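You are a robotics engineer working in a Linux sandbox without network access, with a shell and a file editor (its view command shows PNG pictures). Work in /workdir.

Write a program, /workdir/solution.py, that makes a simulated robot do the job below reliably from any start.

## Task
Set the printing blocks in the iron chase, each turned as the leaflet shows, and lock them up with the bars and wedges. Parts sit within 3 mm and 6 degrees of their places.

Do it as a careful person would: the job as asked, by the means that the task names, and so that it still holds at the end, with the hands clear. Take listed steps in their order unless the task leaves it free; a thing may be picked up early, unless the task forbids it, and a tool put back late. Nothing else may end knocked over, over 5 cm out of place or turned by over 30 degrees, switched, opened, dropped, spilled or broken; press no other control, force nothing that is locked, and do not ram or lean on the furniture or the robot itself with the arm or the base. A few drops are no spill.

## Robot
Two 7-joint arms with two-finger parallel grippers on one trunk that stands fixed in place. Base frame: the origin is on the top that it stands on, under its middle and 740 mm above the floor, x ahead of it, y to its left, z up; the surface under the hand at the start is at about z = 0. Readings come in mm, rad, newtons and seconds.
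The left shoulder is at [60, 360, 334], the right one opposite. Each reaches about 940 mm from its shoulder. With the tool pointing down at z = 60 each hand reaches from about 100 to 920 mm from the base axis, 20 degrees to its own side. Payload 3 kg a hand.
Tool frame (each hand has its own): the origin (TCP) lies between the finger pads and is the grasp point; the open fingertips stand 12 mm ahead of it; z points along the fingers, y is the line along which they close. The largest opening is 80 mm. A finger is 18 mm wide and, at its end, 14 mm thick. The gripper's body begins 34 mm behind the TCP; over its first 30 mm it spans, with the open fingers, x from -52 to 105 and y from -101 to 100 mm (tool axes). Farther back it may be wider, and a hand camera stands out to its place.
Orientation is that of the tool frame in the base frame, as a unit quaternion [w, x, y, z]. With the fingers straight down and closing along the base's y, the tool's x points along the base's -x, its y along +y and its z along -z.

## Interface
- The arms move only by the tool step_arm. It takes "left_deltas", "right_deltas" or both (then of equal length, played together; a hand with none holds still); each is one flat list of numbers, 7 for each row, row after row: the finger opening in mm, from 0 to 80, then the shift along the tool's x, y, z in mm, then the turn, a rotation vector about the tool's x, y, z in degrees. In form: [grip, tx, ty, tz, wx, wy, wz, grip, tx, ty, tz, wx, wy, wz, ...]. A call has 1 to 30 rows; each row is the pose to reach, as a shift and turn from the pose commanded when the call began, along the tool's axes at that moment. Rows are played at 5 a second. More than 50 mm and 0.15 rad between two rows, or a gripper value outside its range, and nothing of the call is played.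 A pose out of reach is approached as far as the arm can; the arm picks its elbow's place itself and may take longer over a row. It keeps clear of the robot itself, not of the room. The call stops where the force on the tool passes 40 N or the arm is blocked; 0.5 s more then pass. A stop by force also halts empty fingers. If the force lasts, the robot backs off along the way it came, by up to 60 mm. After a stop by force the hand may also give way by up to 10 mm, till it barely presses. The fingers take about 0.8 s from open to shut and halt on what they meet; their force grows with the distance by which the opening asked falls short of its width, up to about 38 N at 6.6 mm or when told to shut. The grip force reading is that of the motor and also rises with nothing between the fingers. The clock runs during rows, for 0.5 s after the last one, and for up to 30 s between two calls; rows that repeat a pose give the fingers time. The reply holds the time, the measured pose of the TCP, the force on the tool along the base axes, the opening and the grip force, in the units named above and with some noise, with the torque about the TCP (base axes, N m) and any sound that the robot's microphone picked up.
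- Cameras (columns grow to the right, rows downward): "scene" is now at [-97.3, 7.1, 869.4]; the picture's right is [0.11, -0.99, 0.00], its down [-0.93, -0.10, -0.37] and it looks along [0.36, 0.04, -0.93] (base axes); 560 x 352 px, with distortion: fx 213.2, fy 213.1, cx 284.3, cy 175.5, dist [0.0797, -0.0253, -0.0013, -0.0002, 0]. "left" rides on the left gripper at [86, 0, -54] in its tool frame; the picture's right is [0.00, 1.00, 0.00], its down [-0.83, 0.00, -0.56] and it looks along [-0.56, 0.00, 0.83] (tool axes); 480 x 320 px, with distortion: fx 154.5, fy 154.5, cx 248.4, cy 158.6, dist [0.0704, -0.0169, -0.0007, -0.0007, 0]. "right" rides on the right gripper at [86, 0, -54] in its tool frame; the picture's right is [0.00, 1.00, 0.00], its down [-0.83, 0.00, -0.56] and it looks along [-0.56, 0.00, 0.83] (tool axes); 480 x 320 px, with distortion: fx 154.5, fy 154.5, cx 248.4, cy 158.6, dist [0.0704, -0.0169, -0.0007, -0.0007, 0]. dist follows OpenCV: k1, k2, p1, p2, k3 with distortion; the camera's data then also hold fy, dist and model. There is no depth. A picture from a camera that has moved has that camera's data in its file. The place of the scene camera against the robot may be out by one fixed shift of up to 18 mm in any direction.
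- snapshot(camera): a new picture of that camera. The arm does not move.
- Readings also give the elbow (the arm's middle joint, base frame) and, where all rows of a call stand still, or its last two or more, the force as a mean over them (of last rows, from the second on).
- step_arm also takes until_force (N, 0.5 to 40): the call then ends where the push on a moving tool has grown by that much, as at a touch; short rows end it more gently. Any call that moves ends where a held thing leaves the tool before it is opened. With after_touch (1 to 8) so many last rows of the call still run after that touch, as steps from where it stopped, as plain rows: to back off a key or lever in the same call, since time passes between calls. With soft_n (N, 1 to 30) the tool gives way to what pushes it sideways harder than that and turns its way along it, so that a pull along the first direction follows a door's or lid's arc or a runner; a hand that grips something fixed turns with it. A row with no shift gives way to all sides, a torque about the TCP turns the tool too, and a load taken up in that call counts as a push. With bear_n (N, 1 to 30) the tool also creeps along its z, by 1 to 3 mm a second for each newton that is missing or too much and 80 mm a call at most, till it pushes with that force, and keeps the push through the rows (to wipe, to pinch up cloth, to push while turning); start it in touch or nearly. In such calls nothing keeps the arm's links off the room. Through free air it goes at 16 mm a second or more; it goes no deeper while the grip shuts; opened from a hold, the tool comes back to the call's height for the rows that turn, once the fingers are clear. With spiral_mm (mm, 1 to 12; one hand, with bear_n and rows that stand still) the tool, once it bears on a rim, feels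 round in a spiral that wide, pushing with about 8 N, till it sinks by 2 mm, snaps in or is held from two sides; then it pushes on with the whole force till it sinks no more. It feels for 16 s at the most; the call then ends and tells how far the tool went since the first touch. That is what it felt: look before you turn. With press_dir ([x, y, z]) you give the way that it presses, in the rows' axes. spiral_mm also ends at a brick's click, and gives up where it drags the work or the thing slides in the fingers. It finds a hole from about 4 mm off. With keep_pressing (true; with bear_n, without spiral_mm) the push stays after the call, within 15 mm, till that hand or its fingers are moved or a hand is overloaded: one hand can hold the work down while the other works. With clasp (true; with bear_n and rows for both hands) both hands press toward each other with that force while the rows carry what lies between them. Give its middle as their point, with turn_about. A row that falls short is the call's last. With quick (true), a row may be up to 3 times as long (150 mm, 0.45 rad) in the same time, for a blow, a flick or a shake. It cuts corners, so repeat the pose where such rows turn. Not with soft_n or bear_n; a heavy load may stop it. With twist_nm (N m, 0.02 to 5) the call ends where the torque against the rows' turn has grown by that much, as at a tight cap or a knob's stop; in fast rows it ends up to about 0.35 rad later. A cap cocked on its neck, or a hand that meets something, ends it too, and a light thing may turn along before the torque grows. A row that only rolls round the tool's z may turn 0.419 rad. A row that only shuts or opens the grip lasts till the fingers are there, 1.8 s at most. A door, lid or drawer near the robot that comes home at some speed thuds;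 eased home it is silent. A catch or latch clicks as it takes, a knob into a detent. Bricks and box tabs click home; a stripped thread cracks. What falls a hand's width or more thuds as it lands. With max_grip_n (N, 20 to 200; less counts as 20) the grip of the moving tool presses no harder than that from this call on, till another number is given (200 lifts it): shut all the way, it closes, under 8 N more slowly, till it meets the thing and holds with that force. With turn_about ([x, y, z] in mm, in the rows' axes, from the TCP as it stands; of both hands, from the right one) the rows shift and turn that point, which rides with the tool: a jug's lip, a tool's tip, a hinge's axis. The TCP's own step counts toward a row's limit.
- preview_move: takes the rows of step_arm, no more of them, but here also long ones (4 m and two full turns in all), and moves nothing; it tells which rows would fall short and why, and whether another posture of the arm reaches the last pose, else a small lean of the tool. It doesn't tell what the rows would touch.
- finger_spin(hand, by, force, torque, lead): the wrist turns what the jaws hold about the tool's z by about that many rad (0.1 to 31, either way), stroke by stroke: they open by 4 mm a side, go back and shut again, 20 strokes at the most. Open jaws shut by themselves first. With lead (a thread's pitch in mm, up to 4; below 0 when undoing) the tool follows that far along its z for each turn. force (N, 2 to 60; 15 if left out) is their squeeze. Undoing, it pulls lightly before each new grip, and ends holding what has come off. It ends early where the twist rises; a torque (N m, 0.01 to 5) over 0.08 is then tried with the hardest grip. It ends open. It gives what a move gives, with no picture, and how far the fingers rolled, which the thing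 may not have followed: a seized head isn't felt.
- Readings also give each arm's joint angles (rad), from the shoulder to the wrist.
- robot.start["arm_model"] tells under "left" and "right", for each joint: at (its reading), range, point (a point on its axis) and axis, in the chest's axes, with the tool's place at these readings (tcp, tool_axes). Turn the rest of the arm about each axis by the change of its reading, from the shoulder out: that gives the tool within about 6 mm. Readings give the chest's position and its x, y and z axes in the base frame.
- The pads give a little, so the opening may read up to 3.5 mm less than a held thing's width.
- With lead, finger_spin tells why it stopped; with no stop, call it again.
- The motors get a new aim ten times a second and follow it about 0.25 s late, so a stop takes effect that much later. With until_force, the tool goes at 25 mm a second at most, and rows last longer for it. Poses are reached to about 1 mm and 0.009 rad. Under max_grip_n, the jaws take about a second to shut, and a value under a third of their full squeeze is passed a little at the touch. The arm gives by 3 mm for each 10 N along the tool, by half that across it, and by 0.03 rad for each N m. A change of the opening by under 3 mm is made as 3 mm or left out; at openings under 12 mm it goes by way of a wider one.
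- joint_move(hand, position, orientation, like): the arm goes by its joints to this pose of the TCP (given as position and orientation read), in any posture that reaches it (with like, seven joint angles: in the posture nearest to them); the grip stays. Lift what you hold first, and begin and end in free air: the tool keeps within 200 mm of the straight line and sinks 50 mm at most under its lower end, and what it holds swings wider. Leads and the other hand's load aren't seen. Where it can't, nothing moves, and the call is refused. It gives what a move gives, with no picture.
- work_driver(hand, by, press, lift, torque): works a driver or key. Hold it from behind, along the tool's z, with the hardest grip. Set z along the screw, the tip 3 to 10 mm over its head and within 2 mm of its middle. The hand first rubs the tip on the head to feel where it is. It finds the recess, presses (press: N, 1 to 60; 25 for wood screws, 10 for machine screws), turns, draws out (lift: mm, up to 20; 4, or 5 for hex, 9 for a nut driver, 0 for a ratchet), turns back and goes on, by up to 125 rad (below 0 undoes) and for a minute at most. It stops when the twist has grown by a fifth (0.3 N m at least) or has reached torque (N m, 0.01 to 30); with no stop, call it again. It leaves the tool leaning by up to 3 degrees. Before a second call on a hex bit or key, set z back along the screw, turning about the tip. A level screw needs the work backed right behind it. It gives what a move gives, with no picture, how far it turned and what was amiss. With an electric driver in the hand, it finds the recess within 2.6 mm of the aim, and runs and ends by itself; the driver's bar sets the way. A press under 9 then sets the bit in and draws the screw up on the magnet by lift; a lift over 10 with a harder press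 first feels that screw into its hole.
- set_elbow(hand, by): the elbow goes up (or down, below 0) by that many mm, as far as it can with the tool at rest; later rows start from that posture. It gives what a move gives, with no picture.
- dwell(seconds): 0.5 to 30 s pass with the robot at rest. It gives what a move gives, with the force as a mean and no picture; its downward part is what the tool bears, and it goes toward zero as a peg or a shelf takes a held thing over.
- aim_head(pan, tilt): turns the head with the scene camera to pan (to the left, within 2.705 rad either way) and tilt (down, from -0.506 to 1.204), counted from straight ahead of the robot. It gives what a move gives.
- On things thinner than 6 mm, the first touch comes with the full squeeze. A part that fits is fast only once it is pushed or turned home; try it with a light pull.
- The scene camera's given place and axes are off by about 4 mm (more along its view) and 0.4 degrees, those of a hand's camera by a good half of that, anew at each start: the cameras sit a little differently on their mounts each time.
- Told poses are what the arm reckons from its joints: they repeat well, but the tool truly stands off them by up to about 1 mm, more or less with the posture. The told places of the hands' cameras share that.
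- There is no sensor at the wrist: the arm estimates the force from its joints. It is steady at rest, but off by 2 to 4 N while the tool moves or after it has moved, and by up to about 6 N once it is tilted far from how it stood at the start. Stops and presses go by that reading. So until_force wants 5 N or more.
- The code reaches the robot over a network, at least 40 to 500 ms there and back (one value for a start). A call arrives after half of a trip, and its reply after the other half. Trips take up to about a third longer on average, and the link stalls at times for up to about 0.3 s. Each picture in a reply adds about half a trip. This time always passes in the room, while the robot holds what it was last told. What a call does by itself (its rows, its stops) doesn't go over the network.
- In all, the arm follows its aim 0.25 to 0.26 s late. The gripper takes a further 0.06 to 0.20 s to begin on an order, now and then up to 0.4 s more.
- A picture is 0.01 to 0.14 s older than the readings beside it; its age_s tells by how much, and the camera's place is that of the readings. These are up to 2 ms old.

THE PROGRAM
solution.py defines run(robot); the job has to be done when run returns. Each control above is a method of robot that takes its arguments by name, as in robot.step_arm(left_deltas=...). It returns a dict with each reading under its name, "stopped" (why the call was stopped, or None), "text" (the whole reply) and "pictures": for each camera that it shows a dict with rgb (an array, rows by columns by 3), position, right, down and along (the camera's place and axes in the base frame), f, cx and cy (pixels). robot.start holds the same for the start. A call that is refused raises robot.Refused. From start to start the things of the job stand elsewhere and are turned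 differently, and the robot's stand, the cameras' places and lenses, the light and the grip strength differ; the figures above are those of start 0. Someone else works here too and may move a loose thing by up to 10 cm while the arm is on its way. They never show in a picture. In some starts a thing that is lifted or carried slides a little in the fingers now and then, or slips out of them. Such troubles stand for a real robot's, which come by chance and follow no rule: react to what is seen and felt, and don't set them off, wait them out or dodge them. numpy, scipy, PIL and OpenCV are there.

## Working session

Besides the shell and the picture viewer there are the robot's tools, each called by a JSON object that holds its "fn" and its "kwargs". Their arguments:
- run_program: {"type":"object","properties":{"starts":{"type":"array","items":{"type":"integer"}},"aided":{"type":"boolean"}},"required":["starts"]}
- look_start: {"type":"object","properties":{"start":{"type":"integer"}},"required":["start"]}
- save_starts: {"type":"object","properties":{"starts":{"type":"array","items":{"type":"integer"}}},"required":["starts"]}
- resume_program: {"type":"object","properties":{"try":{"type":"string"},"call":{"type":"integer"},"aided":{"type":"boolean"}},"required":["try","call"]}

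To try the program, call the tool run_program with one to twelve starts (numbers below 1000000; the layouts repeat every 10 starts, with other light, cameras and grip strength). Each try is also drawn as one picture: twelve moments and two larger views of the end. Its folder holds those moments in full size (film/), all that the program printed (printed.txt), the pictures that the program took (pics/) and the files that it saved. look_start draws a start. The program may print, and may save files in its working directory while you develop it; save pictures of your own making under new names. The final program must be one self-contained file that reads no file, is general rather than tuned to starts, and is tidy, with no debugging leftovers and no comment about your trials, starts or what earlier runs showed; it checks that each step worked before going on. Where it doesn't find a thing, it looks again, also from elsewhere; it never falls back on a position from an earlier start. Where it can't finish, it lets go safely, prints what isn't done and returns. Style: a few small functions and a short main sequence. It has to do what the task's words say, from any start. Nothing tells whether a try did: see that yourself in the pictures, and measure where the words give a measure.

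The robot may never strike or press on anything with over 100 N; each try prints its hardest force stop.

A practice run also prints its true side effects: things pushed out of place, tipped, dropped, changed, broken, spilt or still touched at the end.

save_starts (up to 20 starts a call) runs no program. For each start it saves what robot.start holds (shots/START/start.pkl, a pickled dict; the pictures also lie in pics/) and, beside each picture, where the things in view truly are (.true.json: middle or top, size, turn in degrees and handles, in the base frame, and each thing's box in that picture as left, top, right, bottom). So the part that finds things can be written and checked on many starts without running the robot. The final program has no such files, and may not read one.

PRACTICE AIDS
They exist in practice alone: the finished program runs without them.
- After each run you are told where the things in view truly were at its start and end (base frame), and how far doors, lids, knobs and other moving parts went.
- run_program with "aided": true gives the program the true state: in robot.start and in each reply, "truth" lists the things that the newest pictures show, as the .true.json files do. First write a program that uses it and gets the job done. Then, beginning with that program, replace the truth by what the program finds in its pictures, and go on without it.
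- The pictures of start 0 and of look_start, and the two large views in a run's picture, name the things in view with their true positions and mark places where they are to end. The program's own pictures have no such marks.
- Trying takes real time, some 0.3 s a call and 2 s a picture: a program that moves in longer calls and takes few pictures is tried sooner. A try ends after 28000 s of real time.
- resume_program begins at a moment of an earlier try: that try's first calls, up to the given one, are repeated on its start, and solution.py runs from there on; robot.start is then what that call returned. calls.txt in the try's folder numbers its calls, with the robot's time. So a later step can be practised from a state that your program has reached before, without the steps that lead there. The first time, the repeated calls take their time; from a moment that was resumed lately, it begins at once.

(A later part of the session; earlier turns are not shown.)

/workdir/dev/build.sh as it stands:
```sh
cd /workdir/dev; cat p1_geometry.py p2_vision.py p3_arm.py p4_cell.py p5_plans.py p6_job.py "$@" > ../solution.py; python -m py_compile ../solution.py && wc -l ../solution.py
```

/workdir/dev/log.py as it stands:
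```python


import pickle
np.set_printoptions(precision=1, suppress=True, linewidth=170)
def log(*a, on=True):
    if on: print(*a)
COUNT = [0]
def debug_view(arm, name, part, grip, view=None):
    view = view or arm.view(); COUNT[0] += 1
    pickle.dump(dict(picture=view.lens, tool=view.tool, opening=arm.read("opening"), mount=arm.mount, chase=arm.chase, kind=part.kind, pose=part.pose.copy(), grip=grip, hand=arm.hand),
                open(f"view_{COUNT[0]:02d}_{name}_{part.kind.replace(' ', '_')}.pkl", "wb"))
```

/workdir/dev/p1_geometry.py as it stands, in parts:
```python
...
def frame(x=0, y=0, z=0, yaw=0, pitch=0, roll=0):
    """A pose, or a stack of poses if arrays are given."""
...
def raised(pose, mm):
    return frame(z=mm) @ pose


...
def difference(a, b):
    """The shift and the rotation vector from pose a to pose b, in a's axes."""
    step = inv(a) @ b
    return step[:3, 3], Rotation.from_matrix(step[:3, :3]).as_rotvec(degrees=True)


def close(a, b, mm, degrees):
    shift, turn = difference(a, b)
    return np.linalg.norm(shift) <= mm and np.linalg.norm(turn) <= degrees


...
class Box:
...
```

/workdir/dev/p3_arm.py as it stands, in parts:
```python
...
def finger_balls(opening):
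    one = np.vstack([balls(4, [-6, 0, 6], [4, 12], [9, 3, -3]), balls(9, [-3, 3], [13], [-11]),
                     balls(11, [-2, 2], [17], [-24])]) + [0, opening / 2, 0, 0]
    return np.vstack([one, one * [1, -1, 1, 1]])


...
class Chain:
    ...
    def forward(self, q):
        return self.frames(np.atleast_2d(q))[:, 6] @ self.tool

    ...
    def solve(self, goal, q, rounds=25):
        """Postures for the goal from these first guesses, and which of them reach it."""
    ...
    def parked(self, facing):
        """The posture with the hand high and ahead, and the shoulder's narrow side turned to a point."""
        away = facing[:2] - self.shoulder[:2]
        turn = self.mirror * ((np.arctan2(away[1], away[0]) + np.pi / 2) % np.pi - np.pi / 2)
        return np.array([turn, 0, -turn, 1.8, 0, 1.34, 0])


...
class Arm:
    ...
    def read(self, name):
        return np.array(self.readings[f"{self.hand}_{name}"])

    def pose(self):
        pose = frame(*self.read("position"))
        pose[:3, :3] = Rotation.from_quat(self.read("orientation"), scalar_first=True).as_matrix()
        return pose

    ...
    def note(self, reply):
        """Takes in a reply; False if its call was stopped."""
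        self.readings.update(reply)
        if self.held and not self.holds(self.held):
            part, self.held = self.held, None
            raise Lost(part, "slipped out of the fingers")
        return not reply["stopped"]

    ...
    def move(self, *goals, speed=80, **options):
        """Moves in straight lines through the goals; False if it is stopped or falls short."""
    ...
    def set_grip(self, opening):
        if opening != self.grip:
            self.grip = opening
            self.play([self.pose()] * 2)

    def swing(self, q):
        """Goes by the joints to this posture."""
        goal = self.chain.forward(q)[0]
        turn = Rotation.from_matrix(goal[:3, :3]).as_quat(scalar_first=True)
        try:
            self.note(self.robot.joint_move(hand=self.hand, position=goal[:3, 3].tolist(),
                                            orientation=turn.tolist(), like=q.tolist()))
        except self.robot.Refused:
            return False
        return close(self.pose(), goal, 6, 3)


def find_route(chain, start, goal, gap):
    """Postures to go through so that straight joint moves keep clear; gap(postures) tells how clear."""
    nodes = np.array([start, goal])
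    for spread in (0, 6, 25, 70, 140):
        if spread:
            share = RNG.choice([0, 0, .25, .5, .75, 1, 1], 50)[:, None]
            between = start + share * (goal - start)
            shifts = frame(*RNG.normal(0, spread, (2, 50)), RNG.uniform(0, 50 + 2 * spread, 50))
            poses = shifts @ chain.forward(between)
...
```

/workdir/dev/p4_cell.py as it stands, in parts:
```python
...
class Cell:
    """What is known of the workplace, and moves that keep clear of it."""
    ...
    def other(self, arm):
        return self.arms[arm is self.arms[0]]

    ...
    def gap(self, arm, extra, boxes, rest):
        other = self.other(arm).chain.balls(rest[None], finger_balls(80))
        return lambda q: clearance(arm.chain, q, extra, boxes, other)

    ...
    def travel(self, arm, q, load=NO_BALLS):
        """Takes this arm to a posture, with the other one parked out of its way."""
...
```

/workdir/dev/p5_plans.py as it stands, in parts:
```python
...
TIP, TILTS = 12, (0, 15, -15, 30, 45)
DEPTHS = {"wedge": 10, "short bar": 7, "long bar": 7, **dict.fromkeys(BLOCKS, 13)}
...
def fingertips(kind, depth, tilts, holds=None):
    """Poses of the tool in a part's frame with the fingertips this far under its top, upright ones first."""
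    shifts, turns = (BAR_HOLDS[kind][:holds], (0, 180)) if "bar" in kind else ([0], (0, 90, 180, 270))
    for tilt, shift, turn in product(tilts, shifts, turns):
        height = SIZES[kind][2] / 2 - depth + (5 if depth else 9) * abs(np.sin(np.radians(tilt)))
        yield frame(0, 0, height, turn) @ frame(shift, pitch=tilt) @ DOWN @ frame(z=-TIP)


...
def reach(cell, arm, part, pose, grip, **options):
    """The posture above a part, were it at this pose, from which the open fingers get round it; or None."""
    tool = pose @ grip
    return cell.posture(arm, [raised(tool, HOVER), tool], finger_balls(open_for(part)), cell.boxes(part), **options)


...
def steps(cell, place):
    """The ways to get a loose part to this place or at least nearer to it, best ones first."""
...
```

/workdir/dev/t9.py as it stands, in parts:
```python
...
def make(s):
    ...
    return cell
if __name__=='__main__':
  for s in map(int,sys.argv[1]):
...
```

{"fn": "run_program", "kwargs": {"starts": [0,6]}}

```text
start 0: the program ran to its end; ended at 700 s after 367 calls; force stops 0; side effects: none; picture: runs/009_start0/film.png
truly, at the start (base frame, mm): green leaf block middle [407.0, 393.0, 14.0], turned -132.0 degrees; red petal block middle [497.0, -308.0, 14.0], turned -100.0 degrees; red petal block middle [24.0, 199.0, 14.0], turned -13.0 degrees; green leaf block middle [120.0, -73.0, 14.0], turned 20.0 degrees; purple ring block middle [203.0, -173.0, 14.0], turned 117.0 degrees; red petal block middle [103.0, 154.0, 14.0], turned 142.0 degrees; red petal block middle [251.0, -264.0, 14.0], turned -37.0 degrees; blue wave block middle [336.0, 561.0, 14.0], turned -88.0 degrees; blue wave block middle [453.0, -142.0, 14.0], turned 13.0 degrees; blue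 wave block middle [232.0, -57.0, 14.0], turned 17.0 degrees; blue wave block middle [218.0, 369.0, 14.0], turned -4.0 degrees; short locking bar middle [303.0, -157.0, 7.0], turned -133.0 degrees; long locking bar middle [355.0, 470.0, 7.0], turned 174.0 degrees; brown wedge middle [403.0, 298.0, 13.0], turned 17.0 degrees; brown wedge middle [457.0, 105.0, 13.0], turned 99.0 degrees; brown wedge middle [128.0, -259.0, 13.0], turned -157.0 degrees
truly, at the end (base frame, mm): green leaf block middle [371.0, 228.0, 20.0], turned -180.0 degrees; red petal block middle [326.0, 183.0, 20.0], turned 0.0 degrees; red petal block middle [326.0, 138.0, 20.0], turned 90.0 degrees; green leaf block middle [371.0, 93.0, 20.0], turned 90.0 degrees; purple ring block middle [326.0, 228.0, 20.0], turned 90.0 degrees; red petal block middle [371.0, 138.0, 20.0], turned -180.0 degrees; red petal block middle [371.0, 183.0, 20.0], turned -90.0 degrees; purple ring block middle [326.0, 93.0, 20.0], turned 0.0 degrees; blue wave block middle [277.0, 120.0, 20.0], turned -89.0 degrees; blue wave block middle [281.0, 228.0, 20.0], turned -90.0 degrees; blue wave block middle [281.0, 183.0, 20.0], turned -90.0 degrees; blue wave block middle [218.0, 369.0, 14.0], turned -4.0 degrees; short locking bar middle [303.0, -157.0, 7.0], turned -133.0 degrees; long locking bar middle [355.0, 470.0, 7.0], turned 174.0 degrees; brown wedge middle [403.0, 298.0, 13.0], turned 17.0 degrees; brown wedge middle [457.0, 105.0, 13.0], turned 99.0 degrees
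ve [ 0.1  0.1 -0. ] rating 1.42
  lower [ 0.2 -0.1  0.7 -0.1  0.1  0.1] None [-0.5  1.1  2.4]
  grip 44.2 37.5
  lower [ 0.2 -0.6 -0.1  0.1  0.3 -0.1] None [-1.4  1.2  2. ]
  look wave [ 0.9 -1.3 -0.1] rating 1.41
  off [ -5.1 -19.8  -0.1]
  draw [ 0.8  1.  -0.5 -0.1 -0.  -0.1] None [-4.4 -2.3  8.6]
  look wave [-0.6 -0.2 -0. ] rating 1.42
  off [-0.6 -0.2 -0. ]
Carry right wave [232.  -58.2] -> [276.3 163.3  20. ] t 591.0
  look wave [-1.2 -0.5 -0.1] rating 1.39
  lower [ 0.2 -0.1 -0.3  0.1  0.5  0.1] None [-1.   0.5  2. ]
  grip 44.2 37.8
  lower [-0.3 -0.2 -0.7 -0.   0.1  0.4] None [0.2 1.4 3.3]
  look wave [ 2.7 -1.6 -0.1] rating 1.40
  off [ -3.3 -20.1  -0.1]
  draw [ 0.7  1.1 -0.4  0.  -0.1  0.1] None [-4.8 -4.3 10.4]
  look wave [-1.1 -0.3 -0.6] rating 1.41
  off [-1.1 -0.3 -0.6]
Carry left wave [335.7 561. ] -> [275.7 119.1  20. ] t 625.3
  look wave [-0.3  0.3 -0.3] rating 1.41
  lower [ 0.9 -0.2  0.4  0.2  0.2  0.2] None [-0.8  0.5  0.5]
  grip 44.2 37.9
  lower [-0.   0.4 -0.5  0.3 -0.5 -0.5] None [-1.   0.2  0. ]
  look wave [1.2 0.5 0.7] rating 1.39
  off [ -4.8 -18.    0.7]
  draw [  5.9 -19.5  -0.2   0.1   0.   -1. ] stopped in row 3 (left hand): the force on the tool changed by as much [-4.6  5.  20.8]
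  look wave [ 4.9  8.3 19.9] rating 0.32
Trying again: a wave is not where it was.
Carry right wave [218.6 367.5] -> [270.  383.8  14. ] t 670.6
Trying again: the right arm finds no way.
Carry right wave [218.6 367.5] -> [270.  383.8  14. ] t 680.9
Trying again: the right arm finds no way.
Carry right wave [218.6 367.5] -> [270.  383.8  14. ] t 680.9
Trying again: the right arm finds no way.
Carry right wave [218.6 367.5] -> [270.  383.8  14. ] t 680.9
Trying again: the right arm finds no way.
Carry right wave [218.6 367.5] -> [270.  383.8  14. ] t 680.9
Trying again: the right arm finds no way.
Carry right wave [218.6 367.5] -> [270.  383.8  14. ] t 680.9
Trying again: the right arm finds no way.
Carry right wave [218.6 367.5] -> [270.  383.8  14. ] t 680.9
Trying again: the right arm finds no way.
Carry right wave [218.6 367.5] -> [270.  383.8  14. ] t 680.9
Trying again: the right arm finds no way.
Carry right wave [218.6 367.5] -> [270.  383.8  14. ] t 680.9
Trying again: the right arm finds no way.
Carry right wave [218.6 367.5] -> [270.  383.8  14. ] t 680.9
Trying again: the right arm finds no way.
Carry right wave [218.6 367.5] -> [270.  383.8  14. ] t 680.9
Trying again: the right arm finds no way.
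Not done: a wave could not be set.

start 6: the program ran to its end; ended at 487 s after 255 calls; force stops 0; side effects: none; picture: runs/009_start6/film.png
truly, at the start (base frame, mm): green leaf block middle [448.0, 90.0, 14.0], turned -120.0 degrees; red petal block middle [165.0, -128.0, 14.0], turned -16.0 degrees; red petal block middle [104.0, 198.0, 14.0], turned -110.0 degrees; green leaf block middle [435.0, -6.0, 14.0], turned -2.0 degrees; purple ring block middle [210.0, -343.0, 14.0], turned -98.0 degrees; red petal block middle [192.0, 389.0, 14.0], turned 64.0 degrees; red petal block middle [38.0, -185.0, 14.0], turned -99.0 degrees; purple ring block middle [201.0, 264.0, 14.0], turned 148.0 degrees; blue wave block middle [151.0, 20.0, 14.0], turned 119.0 degrees; blue wave block middle [170.0, -248.0, 14.0], turned -55.0 degrees; blue wave block middle [366.0, -169.0, 14.0], turned 77.0 degrees; blue wave block middle [273.0, 356.0, 14.0], turned 155.0 degrees; short locking bar middle [448.0, -433.0, 7.0], turned -71.0 degrees; long locking bar middle [423.0, 278.0, 7.0], turned 60.0 degrees; brown wedge middle [402.0, -289.0, 13.0], turned -97.0 degrees; brown wedge middle [230.0, -164.0, 13.0], turned 159.0 degrees
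truly, at the end (base frame, mm): green leaf block middle [371.0, 78.0, 20.0], turned -90.0 degrees; red petal block middle [371.0, -12.0, 20.0], turned 180.0 degrees; red petal block middle [371.0, 33.0, 20.0], turned -90.0 degrees; green leaf block middle [371.0, -57.0, 20.0], turned 0.0 degrees; purple ring block middle [210.0, -343.0, 14.0], turned -98.0 degrees; red petal block middle [192.0, 389.0, 14.0], turned 64.0 degrees; red petal block middle [326.0, 31.0, 20.0], turned 0.0 degrees; purple ring block middle [326.0, 78.0, 20.0], turned 90.0 degrees; blue wave block middle [151.0, 20.0, 14.0], turned 119.0 degrees; blue wave block middle [170.0, -248.0, 14.0], turned -55.0 degrees; blue wave block middle [366.0, -169.0, 14.0], turned 77.0 degrees; blue wave block middle [273.0, 356.0, 14.0], turned 155.0 degrees; short locking bar middle [448.0, -433.0, 7.0], turned -71.0 degrees; long locking bar middle [423.0, 278.0, 7.0], turned 60.0 degrees; brown wedge middle [402.0, -289.0, 13.0], turned -97.0 degrees; brown wedge middle [230.0, -164.0, 13.0], turned 159.0 degrees
 grip 44.5 27.9
  lower [ 0.2 -0.1 -0.4 -0.1 -0.1  0. ] None [-0.9 -0.1  1.1]
  look leaf [-0.9 -1.  -0.3] rating 1.36
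  off [ -6.9 -19.5  -0.3]
  draw [ 0.6 -1.2 -0.1  0.   0.   0. ] None [-5.3 -4.5  9.3]
  look leaf [0.1 0.5 0.1] rating 1.40
  off [0.1 0.5 0.1]
Carry right ring [200.  264.4] -> [307.6  70.7  20. ] t 326.2
  look ring [-0.2 -0.7 -0.4] rating 1.39
  lower [-0.5  0.2 -0.7 -0.3 -0.3  0. ] None [-0.9 -0.4  0.3]
  grip 44.1 28.0
  lower [-0.6  0.3 -0.9  0.2 -0.2  0. ] None [-1.4 -0.7  2.3]
  look ring [-0.3 -0.4 -0.4] rating 1.40
  off [-18.8  -6.4  -0.4]
  draw [ 0.7  2.1 -0.  -0.1  0.2  0. ] None [-7.3 -5.5 10.4]
  look ring [-0.2 -0.  -0.2] rating 1.40
  off [-0.2 -0.  -0.2]
Carry left petal [  37.1 -184.8] -> [319.9  15.   20. ] t 363.2
  look petal [-1.4 -1.   0.2] rating 1.42
  lower [-0.2  0.7  0.   0.1 -0.1  0. ] None [-0.9  0.4 -0.7]
  grip 44.1 28.4
  lower [-1.4 -0.5 -6.   0.1  0.1  0.1] stopped in row 4 (left hand): the force on the tool changed by as much [-1.2 -1.1 -0.5]
  look petal [-0.8  0.2 -0.1] rating 1.38
  off [17.7 -5.8 -0.1]
  draw [ 0.8 -1.7 -0.   0.1 -0.   0. ] None [-3.9 -3.6  7. ]
  look petal [ 1.4 -0.1 -0.4] rating 1.40
  off [ 1.4 -0.1 -0.4]
Carry right petal [190.6 388.7] -> [200.  268.8  14. ] t 403.4
Trying again: the right arm finds no way.
Carry right petal [190.6 388.7] -> [200.  268.8  14. ] t 413.9
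Trying again: the right arm finds no way.
Carry right petal [190.6 388.7] -> [200.  268.8  14. ] t 427.9
Trying again: the right arm finds no way.
Carry right petal [190.6 388.7] -> [200.  268.8  14. ] t 439.1
Trying again: the right arm finds no way.
Carry right petal [190.6 388.7] -> [200.  268.8  14. ] t 449.4
Trying again: the right arm finds no way.
Carry right petal [190.6 388.7] -> [200.  268.8  14. ] t 459.0
Trying again: the right arm finds no way.
Carry right petal [190.6 388.7] -> [200.  268.8  14. ] t 461.9
Trying again: the right arm finds no way.
Carry right petal [190.6 388.7] -> [200.  268.8  14. ] t 465.0
Trying again: the right arm finds no way.
Carry right petal [190.6 388.7] -> [200.  268.8  14. ] t 468.0
Trying again: the right arm finds no way.
Carry right petal [190.6 388.7] -> [200.  268.8  14. ] t 471.1
Trying again: the right arm finds no way.
Carry right petal [190.6 388.7] -> [200.  268.8  14. ] t 474.0
Trying again: the right arm finds no way.
Carry right petal [190.6 388.7] -> [200.  268.8  14. ] t 476.9
Trying again: the right arm finds no way.
Not done: a petal could not be set.
```

```bash
cd /workdir; tail -32 runs/009_start0/calls.txt; tail -25 runs/009_start6/calls.txt; grep draw runs/009_start*/printed.txt | cut -c1-170
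```

```text
303 618.3 s step_arm
304 620.5 s step_arm
305 623.7 s step_arm
306 625.3 s step_arm
307 625.5 s snapshot
308 627.2 s step_arm
309 631.0 s joint_move
310 633.7 s joint_move
311 634.0 s snapshot
312 635.2 s step_arm
313 638.0 s step_arm
314 640.1 s step_arm
315 641.6 s step_arm
316 645.1 s joint_move
317 646.2 s step_arm
318 649.1 s step_arm
319 650.5 s step_arm
320 652.0 s step_arm
321 652.3 s snapshot
322 654.2 s step_arm
323 655.2 s step_arm
324 657.4 s step_arm
325 658.6 s step_arm
326 660.3 s step_arm
327 660.5 s snapshot
328 663.4 s joint_move
329 663.7 s snapshot
330 670.6 s joint_move
331 670.8 s snapshot
332 678.5 s step_arm
333 680.9 s joint_move
334 699.4 s joint_move
194 409.7 s joint_move
195 413.9 s joint_move
196 417.4 s joint_move
197 419.8 s joint_move
198 422.1 s joint_move
199 423.6 s joint_move
200 427.9 s joint_move
201 433.2 s joint_move
202 434.7 s joint_move
203 439.1 s joint_move
204 444.2 s joint_move
205 446.4 s joint_move
206 449.4 s joint_move
207 453.4 s joint_move
208 454.8 s joint_move
209 459.0 s joint_move
210 461.9 s joint_move
211 465.0 s joint_move
212 468.0 s joint_move
213 471.1 s joint_move
214 474.0 s joint_move
215 476.9 s joint_move
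216 479.9 s joint_move
217 483.4 s joint_move
218 487.2 s joint_move
runs/009_start0/printed.txt:  draw [-0.2  0.5 -0.  -0.   0.1 -0.2] None [-4.1 -2.1  8.4]
runs/009_start0/printed.txt:  draw [ 0.3  0.4 -0.2 -0.1 -0.1 -0.2] None [-4.3 -2.   9.2]
runs/009_start0/printed.txt:  draw [ 0.2 -0.5 -0.3  0.   0.   0.2] None [-5.2 -6.1 11.6]
runs/009_start0/printed.txt:  draw [-0.2  1.3 -0.2 -0.1  0.1 -0.4] None [-4.1 -2.5  8.5]
runs/009_start0/printed.txt:  draw [-0.3  0.  -0.5 -0.1 -0.  -0.3] None [-3.8 -2.9  8.5]
runs/009_start0/printed.txt:  draw [-0.3  0.9 -0.5 -0.   0.3  0.1] None [-4.2 -4.4  9.5]
runs/009_start0/printed.txt:  draw [-0.1 -0.2 -0.4 -0.   0.  -0. ] None [-4.2 -3.4  8.9]
runs/009_start0/printed.txt:  draw [-0.   0.5 -0.3  0.   0.   0.1] None [-6.2 -1.1 11.2]
runs/009_start0/printed.txt:  draw [ 0.8  1.  -0.5 -0.1 -0.  -0.1] None [-4.4 -2.3  8.6]
runs/009_start0/printed.txt:  draw [ 0.7  1.1 -0.4  0.  -0.1  0.1] None [-4.8 -4.3 10.4]
runs/009_start0/printed.txt:  draw [  5.9 -19.5  -0.2   0.1   0.   -1. ] stopped in row 3 (left hand): the force on the tool changed by as much [-4.6  5.  20.8]
runs/009_start6/printed.txt:  draw [ 1.9 -1.2  0.1  0.   0.1  0.2] None [-8.6 -8.  11.7]
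runs/009_start6/printed.txt:  draw [ 0.7  1.1 -0.2  0.3 -0.  -0.3] None [-5.7 -6.5 11. ]
runs/009_start6/printed.txt:  draw [ 1.3 -3.   0.3  0.3  0.1  0.4] None [-6.7 -1.7  8.7]
runs/009_start6/printed.txt:  draw [ 0.7 -3.6  0.4 -0.  -0.2  0.2] None [-1.6 -3.4  7.9]
runs/009_start6/printed.txt:  draw [ 0.6 -1.2 -0.1  0.   0.   0. ] None [-5.3 -4.5  9.3]
runs/009_start6/printed.txt:  draw [ 0.7  2.1 -0.  -0.1  0.2  0. ] None [-7.3 -5.5 10.4]
runs/009_start6/printed.txt:  draw [ 0.8 -1.7 -0.   0.1 -0.   0. ] None [-3.9 -3.6  7. ]
```

View /workdir/runs/009_start6/film.png

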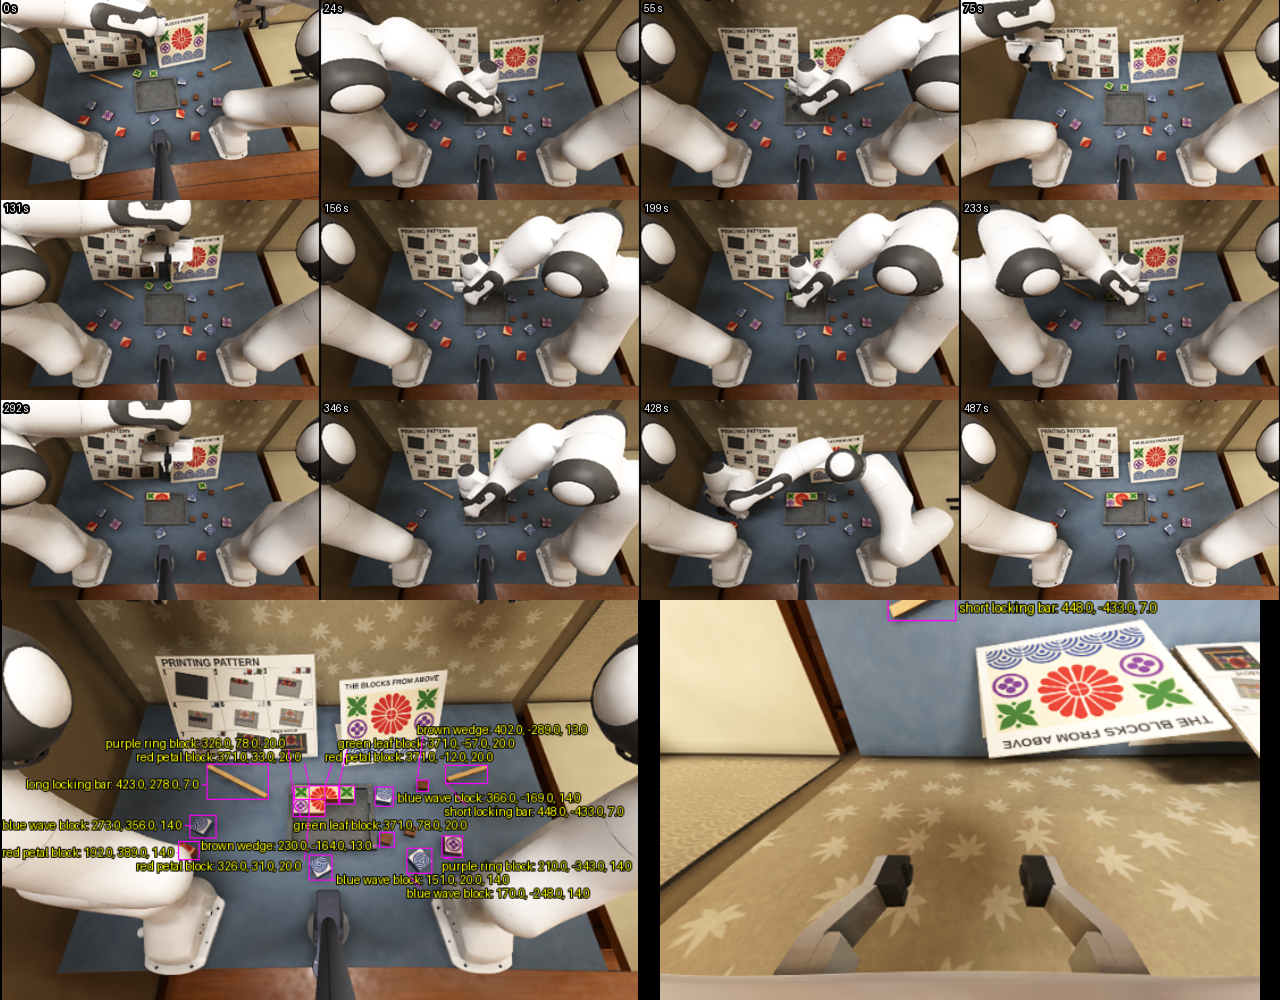

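```bash
cd /workdir/dev && cat > t10.py <<'E'
import sys; sys.argv=['x','']
exec(open('/workdir/dev/t9.py').read().replace("if __name__=='__main__':","if 0:"))
out=[]
for s in range(10):
    cell=make(s)
    for part in cell.loose:
        if part.pose[0,3]>330: continue
        n=0
        for grip in fingertips(part.kind,DEPTHS[part.kind],TILTS):
            for a in cell.arms:
                q=reach(cell,a,part,part.pose,grip)
                if q is None: continue
                tool=part.pose@grip; q2=a.chain.solve(tool,q[None],10)[0]; rest=cell.other(a).chain.parked(tool[:3,3])
                g=cell.gap(a,finger_balls(57),cell.fixed[:-2],rest)(np.vstack([q,q2]))
                if g[0]<22 and n<1: out.append((a.hand,q.round(4).tolist(),g.round(1).tolist(),tool[:2,3].round().tolist(),round(np.degrees(np.arccos(-grip[2,2]))))); n+=1
print(len(out))
out.sort(key=lambda o:(o[0],o[3][1]))
open('probe_data.py','w').write('\nPROBES='+repr(out)+'\n')
for o in out: print(o[0],o[2:],end='; ')
E
python t10.py
cat > probe.py <<'E'

def run(robot):
    cell=Cell(robot); cell.chase=frame(306,-10); cell.leaflets=[Box(frame(620, 0, 135), (280, 1600, 270))]
    for arm in cell.arms: arm.move(raised(arm.pose(), max(400 - arm.pose()[2, 3], 1)), speed=200); arm.set_grip(57)
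    cell.readings.update(cell.robot.aim_head(pan=0, tilt=1.1))
    jm=robot.joint_move
    def joint_move(**k):
        try: r=jm(**k)
        except robot.Refused as e: print('    refused:',str(e)[:200]); raise
        if r['stopped'] or np.linalg.norm(np.array(r[k['hand']+'_position'])-k['position'])>6: print('    short:',r['stopped'],np.array(r[k['hand']+'_position'])-k['position'],r['text'][:200])
        elif np.abs(np.array(r[k['hand']+'_joint angles'])-k['like']).max()>.15: print('    other posture',np.round(100*(np.array(r[k['hand']+'_joint angles'])-k['like'])))
        return r
    robot.joint_move=joint_move
    for hand,q,g,xy,tilt in PROBES:
        arm=cell.arms[hand=='right']; print(hand,g,xy,tilt)
        try:
            cell.travel(arm,np.array(q))
            rows=[np.r_[57,np.r_[difference(arm.pose(),raised(arm.pose(),-d))]] for d in (10,20,30,40,50)]
            t=robot.preview_move(**{hand+'_deltas':np.ravel(rows).tolist()})['text']; print('    preview:',t[:230].replace('\n',' '))
        except Trouble as e: print('   ',e)
E
sh build.sh log.py probe_data.py probe.py
```

```text
64
left ([6.7, 13.6], [262.0, -430.0], 15); left ([4.7, 3.5], [297.0, -409.0], 15); left ([2.8, 12.3], [239.0, -361.0], 0); left ([9.6, 14.0], [279.0, -360.0], 0); left ([6.1, 14.0], [210.0, -343.0], 0); left ([20.9, 14.0], [264.0, -286.0], 0); left ([12.4, 7.8], [224.0, -284.0], 0); left ([6.0, 10.1], [228.0, -267.0], 15); left ([14.5, 7.1], [251.0, -264.0], 0); left ([17.4, 14.0], [201.0, -262.0], 0); left ([11.1, 11.1], [131.0, -258.0], 15); left ([4.0, 4.0], [173.0, -246.0], 15); left ([19.8, 11.8], [148.0, -244.0], 0); left ([5.7, 7.1], [258.0, -231.0], 30); left ([4.1, 6.1], [38.0, -210.0], 15); left ([6.9, 7.7], [202.0, -208.0], 30); left ([5.6, 5.6], [96.0, -202.0],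 15); left ([14.1, 7.9], [209.0, -189.0], 30); left ([7.4, 7.1], [38.0, -185.0], 0); left ([5.2, 3.7], [77.0, -178.0], 0); left ([16.7, 6.8], [200.0, -174.0], 15); left ([16.4, 13.6], [10.0, -164.0], 15); left ([4.5, 5.4], [70.0, -142.0], 0); left ([14.4, 2.7], [256.0, -141.0], 30); left ([10.7, 3.5], [121.0, -131.0], 0); left ([20.6, 11.0], [150.0, -101.0], 0); left ([14.2, 6.3], [65.0, -100.0], 15); left ([21.6, 11.9], [152.0, -97.0], 0); left ([14.1, 5.1], [161.0, -73.0], 15); left ([6.3, 4.5], [102.0, -72.0], 30); left ([11.4, 7.1], [126.0, -71.0], 30); left ([17.7, 4.3], [226.0, -59.0], 30); left ([10.5, 5.6], [194.0, -28.0], 30); left ([18.1, 10.7], [141.0, 40.0], 30); left ([18.8, 7.9], [171.0, 62.0], 15); left ([17.9, 5.6], [295.0, 408.0], 15); left ([20.6, 13.1], [299.0, 469.0], 30); left ([14.2, 5.6], [208.0, 599.0], 15); right ([3.3, 13.6], [235.0, -90.0], 15); right ([15.8, 2.7], [158.0, 81.0], 15); right ([17.3, 9.3], [150.0, 117.0], 0); right ([19.6, 11.0], [234.0, 120.0], 30); right ([14.3, 9.0], [103.0, 154.0], 0); right ([4.9, 6.0], [91.0, 175.0], 0); right ([21.7, 13.6], [161.0, 191.0], 15); right ([16.1, 14.0], [104.0, 198.0], 0); right ([9.9, 9.8], [24.0, 199.0], 0); right ([6.1, 5.3], [-0.0, 202.0], 15); right ([8.4, 3.9], [132.0, 245.0], 0); right ([7.7, 6.9], [175.0, 246.0], 0); right ([15.8, 5.4], [172.0, 246.0], 30); right ([18.8, 13.5], [194.0, 248.0], 0); right ([15.3, 13.6], [204.0, 262.0], 15); right ([16.0, 13.2], [176.0, 280.0], 15); right ([5.5, 13.6], [288.0, 317.0], 15); right ([10.6, 10.6], [216.0, 329.0], 0); right ([9.7, 14.0], [240.0, 334.0], 0); right ([8.2, 14.0], [273.0, 356.0], 0); right ([4.2, 4.2], [221.0, 369.0], 15); right ([3.3, 11.6], [227.0, 371.0], 0); right ([4.4, 13.6], [195.0, 388.0], 15); right ([12.7, 14.0], [312.0,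 390.0], 0); right ([5.4, 5.4], [221.0, 441.0], 30); right ([4.9, 4.7], [240.0, 469.0], 30); 1133 ../solution.py
```

{"fn": "run_program", "kwargs": {"starts": [6]}}

```text
start 6: the program ran to its end; ended at 343 s after 245 calls; force stops 1, the hardest at 40 N; side effects: none; picture: runs/010_start6/film.png
truly, at the start (base frame, mm): green leaf block middle [448.0, 90.0, 14.0], turned -120.0 degrees; red petal block middle [165.0, -128.0, 14.0], turned -16.0 degrees; red petal block middle [104.0, 198.0, 14.0], turned -110.0 degrees; green leaf block middle [435.0, -6.0, 14.0], turned -2.0 degrees; purple ring block middle [210.0, -343.0, 14.0], turned -98.0 degrees; red petal block middle [192.0, 389.0, 14.0], turned 64.0 degrees; red petal block middle [38.0, -185.0, 14.0], turned -99.0 degrees; purple ring block middle [201.0, 264.0, 14.0], turned 148.0 degrees; blue wave block middle [151.0, 20.0, 14.0], turned 119.0 degrees; blue wave block middle [170.0, -248.0, 14.0], turned -55.0 degrees; blue wave block middle [366.0, -169.0, 14.0], turned 77.0 degrees; blue wave block middle [273.0, 356.0, 14.0], turned 155.0 degrees; short locking bar middle [448.0, -433.0, 7.0], turned -71.0 degrees; long locking bar middle [423.0, 278.0, 7.0], turned 60.0 degrees; brown wedge middle [402.0, -289.0, 13.0], turned -97.0 degrees; brown wedge middle [230.0, -164.0, 13.0], turned 159.0 degrees
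truly, at the end (base frame, mm): green leaf block middle [448.0, 90.0, 14.0], turned -120.0 degrees; red petal block middle [165.0, -128.0, 14.0], turned -16.0 degrees; red petal block middle [104.0, 198.0, 14.0], turned -110.0 degrees; green leaf block middle [435.0, -6.0, 14.0], turned -2.0 degrees; purple ring block middle [210.0, -343.0, 14.0], turned -98.0 degrees; red petal block middle [192.0, 389.0, 14.0], turned 64.0 degrees; red petal block middle [38.0, -185.0, 14.0], turned -99.0 degrees; purple ring block middle [201.0, 264.0, 14.0], turned 148.0 degrees; blue wave block middle [151.0, 20.0, 14.0], turned 119.0 degrees; blue wave block middle [170.0, -248.0, 14.0], turned -55.0 degrees; blue wave block middle [366.0, -169.0, 14.0], turned 77.0 degrees; blue wave block middle [273.0, 356.0, 14.0], turned 155.0 degrees; short locking bar middle [448.0, -433.0, 7.0], turned -71.0 degrees; long locking bar middle [423.0, 278.0, 7.0], turned 60.0 degrees; brown wedge middle [402.0, -289.0, 13.0], turned -97.0 degrees; brown wedge middle [230.0, -164.0, 13.0], turned 159.0 degrees
oved
    the right arm finds no way
right [5.5, 13.6] [288.0, 317.0] 15
    other posture [ 79.   0. -79.  -0.   0.   0.  -0.]
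    refused: it found no way there; nothing moved
    refused: it found no way there; nothing moved
    refused: it found no way there; nothing moved
    the right arm finds no way
right [10.6, 10.6] [216.0, 329.0] 0
    other posture [ 78.   0. -78.  -0.   0.   0.  -0.]
    refused: it found no way there; nothing moved
    refused: it found no way there; nothing moved
    refused: it found no way there; nothing moved
    the right arm finds no way
right [9.7, 14.0] [240.0, 334.0] 0
    other posture [ 83.   0. -83.  -0.   0.   0.  -0.]
    preview: every row is in reach
right [8.2, 14.0] [273.0, 356.0] 0
    other posture [ 96.   0. -96.  -0.   0.   0.  -0.]
    preview: every row is in reach
right [4.2, 4.2] [221.0, 369.0] 15
    other posture [ 103.    0. -103.   -0.    0.    0.   -0.]
    refused: it found no way there; nothing moved
    refused: it found no way there; nothing moved
    refused: it found no way there; nothing moved
    the right arm finds no way
right [3.3, 11.6] [227.0, 371.0] 0
    other posture [ 104.    0. -104.   -0.    0.    0.   -0.]
    refused: it found no way there; nothing moved
    refused: it found no way there; nothing moved
    refused: it found no way there; nothing moved
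    the right arm finds no way
right [4.4, 13.6] [195.0, 388.0] 15
    other posture [ 117.    0. -118.   -0.    0.    0.   -0.]
    refused: it found no way there; nothing moved
    refused: it found no way there; nothing moved
    refused: it found no way there; nothing moved
    the right arm finds no way
right [12.7, 14.0] [312.0, 390.0] 0
    other posture [ 109.    0. -109.   -0.    0.    0.   -0.]
    refused: it found no way there; nothing moved
    refused: it found no way there; nothing moved
    refused: it found no way there; nothing moved
    the right arm finds no way
right [5.4, 5.4] [221.0, 441.0] 30
    other posture [ 144.    0. -144.   -0.    0.    0.   -0.]
    refused: it found no way there; nothing moved
    refused: it found no way there; nothing moved
    refused: it found no way there; nothing moved
    the right arm finds no way
right [4.9, 4.7] [240.0, 469.0] 30
    other posture [ 152.    0. -152.   -0.    0.    0.   -0.]
    refused: it found no way there; nothing moved
    refused: it found no way there; nothing moved
    refused: it found no way there; nothing moved
    the right arm finds no way
```

```bash
cd /workdir && uniq runs/010_start6/printed.txt | cut -c1-220 | sed 's/preview: every row is in reach/OK/; s/refused: it found no way there; nothing moved/REF/; s/the \w* arm finds no way/NOWAY/' | tr -s ' ' | awk '/^(left|right)/{printf "\n%s",$0;next}{printf " |%s",$0}' | cut -c1-330
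```

```text
left [6.7, 13.6] [262.0, -430.0] 15 | other posture [ 17. 0. -17. 0. -0. -0. 0.] | OK
left [4.7, 3.5] [297.0, -409.0] 15 | OK
left [2.8, 12.3] [239.0, -361.0] 0 | other posture [-16. 0. 16. -0. -0. -0. 0.] | REF | NOWAY
left [9.6, 14.0] [279.0, -360.0] 0 | other posture [-16. 0. 16. -0. -0. -0. 0.] | REF | NOWAY
left [6.1, 14.0] [210.0, -343.0] 0 | other posture [-28. 0. 28. -0. -0. -0. 0.] | REF | NOWAY
left [20.9, 14.0] [264.0, -286.0] 0 | other posture [-51. 0. 51. -0. -0. -0. 0.] | REF | NOWAY
left [12.4, 7.8] [224.0, -284.0] 0 | other posture [-60. 0. 60. -0. -0. -0. 0.] | REF | NOWAY
left [6.0, 10.1] [228.0, -267.0] 15 | other posture [-67. 0. 67. -0. -0. -0. 0.] | REF | NOWAY
left [14.5, 7.1] [251.0, -264.0] 0 | other posture [-63. 0. 63. -0. -0. -0. 0.] | REF | NOWAY
left [17.4, 14.0] [201.0, -262.0] 0 | other posture [-77. 0. 77. -0. -0. -0. 0.] | REF | NOWAY
left [11.1, 11.1] [131.0, -258.0] 15 | other posture [-113. 0. 113. -0. -0. -0. 0.] | REF | NOWAY
left [4.0, 4.0] [173.0, -246.0] 15 | other posture [-96. 0. 96. -0. -0. -0. 0.] | REF | NOWAY
left [19.8, 11.8] [148.0, -244.0] 0 | other posture [-109. 0. 109. -0. -0. -0. 0.] | REF | NOWAY
left [5.7, 7.1] [258.0, -231.0] 30 | other posture [-74. 0. 74. -0. -0. -0. 0.] | REF | NOWAY
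left [4.1, 6.1] [38.0, -210.0] 15 | other posture [ 126. 0. -126. -0. -0. -0. 0.] | REF | NOWAY
left [6.9, 7.7] [202.0, -208.0] 30 | other posture [-98. 0. 98. -0. -0. -0. 0.] | REF | NOWAY
left [5.6, 5.6] [96.0, -202.0] 15 | other posture [-151. 0. 151. -0. -0. -0. 0.] | REF | NOWAY
left [14.1, 7.9] [209.0, -189.0] 30 | other posture [-102. 0. 102. -0. -0. -0. 0.] | REF | NOWAY
left [7.4, 7.1] [38.0, -185.0] 0 | other posture [ 128. 0. -128. -0. -0. -0. 0.] | REF | NOWAY
left [5.2, 3.7] [77.0, -178.0] 0 | other posture [-164. 0. 164. -0. -0. -0. 0.] | REF | NOWAY
left [16.7, 6.8] [200.0, -174.0] 15 | other posture [-109. 0. 109. -0. -0. -0. 0.] | REF | NOWAY
left [16.4, 13.6] [10.0, -164.0] 15 | other posture [ 116. 0. -116. -0. -0. -0. 0.] | REF | NOWAY
left [4.5, 5.4] [70.0, -142.0] 0 | other posture [-169. 0. 169. -0. -0. -0. 0.] | OK
left [14.4, 2.7] [256.0, -141.0] 30 | OK
left [10.7, 3.5] [121.0, -131.0] 0 | OK
left [20.6, 11.0] [150.0, -101.0] 0 | OK
left [14.2, 6.3] [65.0, -100.0] 15 | OK
left [21.6, 11.9] [152.0, -97.0] 0 | OK
left [14.1, 5.1] [161.0, -73.0] 15 | OK
left [6.3, 4.5] [102.0, -72.0] 30 | other posture [-159. 0. 159. -0. -0. -0. 0.] | REF | NOWAY
left [11.4, 7.1] [126.0, -71.0] 30 | OK
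left [17.7, 4.3] [226.0, -59.0] 30 | REF | NOWAY
left [10.5, 5.6] [194.0, -28.0] 30 | OK
left [18.1, 10.7] [141.0, 40.0] 30 | OK
left [18.8, 7.9] [171.0, 62.0] 15 | OK
left [17.9, 5.6] [295.0, 408.0] 15 | other posture [-144. 0. 144. -0. -0. -0. 0.] | REF | NOWAY
left [20.6, 13.1] [299.0, 469.0] 30 | other posture [-145. 0. 145. -0. -0. -0. 0.] | REF | NOWAY
left [14.2, 5.6] [208.0, 599.0] 15 | other posture [-158. 0. 158. -0. -0. -0. 0.] | OK
right [3.3, 13.6] [235.0, -90.0] 15 | NOWAY
right [15.8, 2.7] [158.0, 81.0] 15 | NOWAY
right [17.3, 9.3] [150.0, 117.0] 0 | short: stopped (left hand): the force on the tool passed its limit at 40 N (the readings are from after the stop); the commanded pose is now the measured one [ 15.8 -5.5 -83.5] time: 200.6
left_position: [334.3, 645.1, 199.2]
left_orientation: [-0.32, 0.904, -0.278, -0.053]
left_contact_force: [-0.5, 1.1, 0.4]
left_moment: [-0.29, 0.01, 0.06]
left_opening: 57.0
left_grasp_fo | other posture [-24. 0. 24. -0. 0. 1. 0.] | OK
right [19.6, 11.0] [234.0, 120.0] 30 | OK
right [14.3, 9.0] [103.0, 154.0] 0 | OK
right [4.9, 6.0] [91.0, 175.0] 0 | OK
right [21.7, 13.6] [161.0, 191.0] 15 | REF | NOWAY
right [16.1, 14.0] [104.0, 198.0] 0 | REF | NOWAY
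right [9.9, 9.8] [24.0, 199.0] 0 | other posture [ 233. 0. -233. -0. 0. 0. -0.] | OK
right [6.1, 5.3] [-0.0, 202.0] 15 | REF | NOWAY
right [8.4, 3.9] [132.0, 245.0] 0 | REF | NOWAY
right [7.7, 6.9] [175.0, 246.0] 0 | REF | NOWAY
right [15.8, 5.4] [172.0, 246.0] 30 | REF | NOWAY
right [18.8, 13.5] [194.0, 248.0] 0 | REF | NOWAY
right [15.3, 13.6] [204.0, 262.0] 15 | REF | NOWAY
right [16.0, 13.2] [176.0, 280.0] 15 | other posture [ 37. 0. -37. -0. 0. 0. -0.] | REF | NOWAY
right [5.5, 13.6] [288.0, 317.0] 15 | other posture [ 79. 0. -79. -0. 0. 0. -0.] | REF | NOWAY
right [10.6, 10.6] [216.0, 329.0] 0 | other posture [ 78. 0. -78. -0. 0. 0. -0.] | REF | NOWAY
right [9.7, 14.0] [240.0, 334.0] 0 | other posture [ 83. 0. -83. -0. 0. 0. -0.] | OK
right [8.2, 14.0] [273.0, 356.0] 0 | other posture [ 96. 0. -96. -0. 0. 0. -0.] | OK
right [4.2, 4.2] [221.0, 369.0] 15 | other posture [ 103. 0. -103. -0. 0. 0. -0.] | REF | NOWAY
right [3.3, 11.6] [227.0, 371.0] 0 | other posture [ 104. 0. -104. -0. 0. 0. -0.] | REF | NOWAY
right [4.4, 13.6] [195.0, 388.0] 15 | other posture [ 117. 0. -118. -0. 0. 0. -0.] | REF | NOWAY
right [12.7, 14.0] [312.0, 390.0] 0 | other posture [ 109. 0. -109. -0. 0. 0. -0.] | REF | NOWAY
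right [5.4, 5.4] [221.0, 441.0] 30 | other posture [ 144. 0. -144. -0. 0. 0. -0.] | REF | NOWAY
right [4.9, 4.7] [240.0, 469.0] 30 | other posture [ 152. 0. -152. -0. 0. 0. -0.] | REF | NOWAY
```

```bash
cd /workdir/dev && python - <<'E'
s=open('p3_arm.py').read()
i,j=s.index('    def swing(self, q):'),s.index('def find_route')
s=s[:i]+'''    def swing(self, q):
        """Goes by the joints to this posture; where that is refused, the last bit is done in steps."""
        now, goal = self.read("joint angles"), self.chain.forward(q)[0]
        turn = Rotation.from_matrix(goal[:3, :3]).as_quat(scalar_first=True)
        try:
            self.note(self.robot.joint_move(hand=self.hand, position=goal[:3, 3].tolist(),
                                            orientation=turn.tolist(), like=q.tolist()))
            return close(self.pose(), goal, 6, 3)
        except self.robot.Refused:
            if np.abs(q - now).max() < .35:
                return self.move(*self.chain.forward(np.linspace(now, q, 4)[1:]), until_force=15)
            return self.swing((now + q) / 2) and self.swing(q)


'''+s[j:]
s=s.replace("return np.array([turn, 0, -turn, 1.8, 0, 1.34, 0])","return np.array([turn, 0, -turn, 1.8, 0, 1.34, turn / 2])")
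open('p3_arm.py','w').write(s)
E
cat > probe.py <<'E'

def run(robot):
    cell=Cell(robot); cell.chase=frame(306,-10); cell.leaflets=[Box(frame(620, 0, 135), (280, 1600, 270))]
    cell.fixed.append(Box(cell.chase @ frame(0, 760, 500), (2000, 100, 1000)))
    for arm in cell.arms: arm.move(raised(arm.pose(), max(400 - arm.pose()[2, 3], 1)), speed=200); arm.set_grip(57)
    cell.readings.update(cell.robot.aim_head(pan=0, tilt=1.1))
    jm=robot.joint_move; sa=robot.step_arm; out=[]
    def joint_move(**k):
        try: r=jm(**k)
        except robot.Refused as e: out.append('R'); raise
        if r['stopped'] or np.linalg.norm(np.array(r[k['hand']+'_position'])-k['position'])>6: out.append(f"short {r['stopped']}")
        elif np.abs(np.array(r[k['hand']+'_joint angles'])-k['like']).max()>.15: out.append('other'+str(np.round(100*(np.array(r[k['hand']+'_joint angles'])-k['like']))))
        else: out.append('j')
        return r
    def step_arm(**k):
        r=sa(**k); out.append('s'+('' if not r['stopped'] else '('+r['stopped'][:60]+')')); return r
    robot.joint_move=joint_move; robot.step_arm=step_arm
    for hand,q,g,xy,tilt in PROBES:
        if xy[1]>550: continue
        arm=cell.arms[hand=='right']; q=np.array(q); out.clear()
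        try:
            cell.travel(arm,q)
            rows=[np.r_[57,np.r_[difference(arm.pose(),raised(arm.pose(),-d))]] for d in (10,20,30,40,50)]
            t=robot.preview_move(**{hand+'_deltas':np.ravel(rows).tolist()})['text']; t='OK' if 'every row' in t else t[:150]
        except Trouble as e: t='NOWAY'
        print(hand,g,xy,tilt,''.join(out),t,'miss',np.r_[difference(arm.pose(),arm.chain.forward(q)[0])][:3],'dq %.2f'%np.abs(arm.read('joint angles')-q).max())
E
sh build.sh log.py probe_data.py probe.py
```

```text
1141 ../solution.py
```

{"fn": "run_program", "kwargs": {"starts": [6]}}

```text
start 6: the program crashed; ended at 2279 s after 3068 calls; force stops 0; side effects: none; picture: runs/011_start6/film.png
truly, at the start (base frame, mm): green leaf block middle [448.0, 90.0, 14.0], turned -120.0 degrees; red petal block middle [165.0, -128.0, 14.0], turned -16.0 degrees; red petal block middle [104.0, 198.0, 14.0], turned -110.0 degrees; green leaf block middle [435.0, -6.0, 14.0], turned -2.0 degrees; purple ring block middle [210.0, -343.0, 14.0], turned -98.0 degrees; red petal block middle [192.0, 389.0, 14.0], turned 64.0 degrees; red petal block middle [38.0, -185.0, 14.0], turned -99.0 degrees; purple ring block middle [201.0, 264.0, 14.0], turned 148.0 degrees; blue wave block middle [151.0, 20.0, 14.0], turned 119.0 degrees; blue wave block middle [170.0, -248.0, 14.0], turned -55.0 degrees; blue wave block middle [366.0, -169.0, 14.0], turned 77.0 degrees; blue wave block middle [273.0, 356.0, 14.0], turned 155.0 degrees; short locking bar middle [448.0, -433.0, 7.0], turned -71.0 degrees; long locking bar middle [423.0, 278.0, 7.0], turned 60.0 degrees; brown wedge middle [402.0, -289.0, 13.0], turned -97.0 degrees; brown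 wedge middle [230.0, -164.0, 13.0], turned 159.0 degrees
truly, at the end (base frame, mm): green leaf block middle [448.0, 90.0, 14.0], turned -120.0 degrees; red petal block middle [165.0, -128.0, 14.0], turned -16.0 degrees; red petal block middle [104.0, 198.0, 14.0], turned -110.0 degrees; green leaf block middle [435.0, -6.0, 14.0], turned -2.0 degrees; purple ring block middle [210.0, -343.0, 14.0], turned -98.0 degrees; red petal block middle [192.0, 389.0, 14.0], turned 64.0 degrees; red petal block middle [38.0, -185.0, 14.0], turned -99.0 degrees; blue wave block middle [151.0, 20.0, 14.0], turned 119.0 degrees; blue wave block middle [170.0, -248.0, 14.0], turned -55.0 degrees; blue wave block middle [366.0, -169.0, 14.0], turned 77.0 degrees; short locking bar middle [448.0, -433.0, 7.0], turned -71.0 degrees; long locking bar middle [423.0, 278.0, 7.0], turned 60.0 degrees; brown wedge middle [402.0, -289.0, 13.0], turned -97.0 degrees; brown wedge middle [230.0, -164.0, 13.0], turned 159.0 degrees; layout card middle [583.0, -188.0, 115.0], turned -83.0 degrees
 ~~~~~~~~~~^^^
  File "solution.py", line 621, in swing
    return self.swing((now + q) / 2) and self.swing(q)
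                                         ~~~~~~~~~~^^^
  File "solution.py", line 621, in swing
    return self.swing((now + q) / 2) and self.swing(q)
                                         ~~~~~~~~~~^^^
  [Previous line repeated 979 more times]
  File "solution.py", line 620, in swing
    return self.move(*self.chain.forward(np.linspace(now, q, 4)[1:]), until_force=15)
           ~~~~~~~~~^^^^^^^^^^^^^^^^^^^^^^^^^^^^^^^^^^^^^^^^^^^^^^^^^^^^^^^^^^^^^^^^^
  File "solution.py", line 603, in move
    return all(self.play(some, **options) for some in parts) and close(self.pose(), last, 6, 3)
           ~~~^^^^^^^^^^^^^^^^^^^^^^^^^^^^^^^^^^^^^^^^^^^^^^
  File "solution.py", line 603, in <genexpr>
    return all(self.play(some, **options) for some in parts) and close(self.pose(), last, 6, 3)
               ~~~~~~~~~^^^^^^^^^^^^^^^^^
  File "solution.py", line 589, in play
    return self.note(self.robot.step_arm(**{f"{self.hand}_deltas": np.ravel(rows).tolist()}, **options))
                     ~~~~~~~~~~~~~~~~~~~^^^^^^^^^^^^^^^^^^^^^^^^^^^^^^^^^^^^^^^^^^^^^^^^^^^^^^^^^^^^^^^
  File "solution.py", line 1131, in step_arm
    r=sa(**k); out.append('s'+('' if not r['stopped'] else '('+r['stopped'][:60]+')')); return r
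    ~~~~~~~~~^^^^^^^^^^^^^^^^^^^^^^^^^^^^^^^^^^^^^^^^^^^^^^^^^^^^^^^^^^^^^^^^^^^^^^^^^^^^^^^^^^^^
    for chunk in iterable:
                 ^^^^^^^^
    yield from _iterencode_dict(o, _current_indent_level)
    yield from chunks
    yield from chunks
    yield buf + _floatstr(value)
                ~~~~~~~~~^^^^^^^
RecursionError: maximum recursion depth exceeded
```

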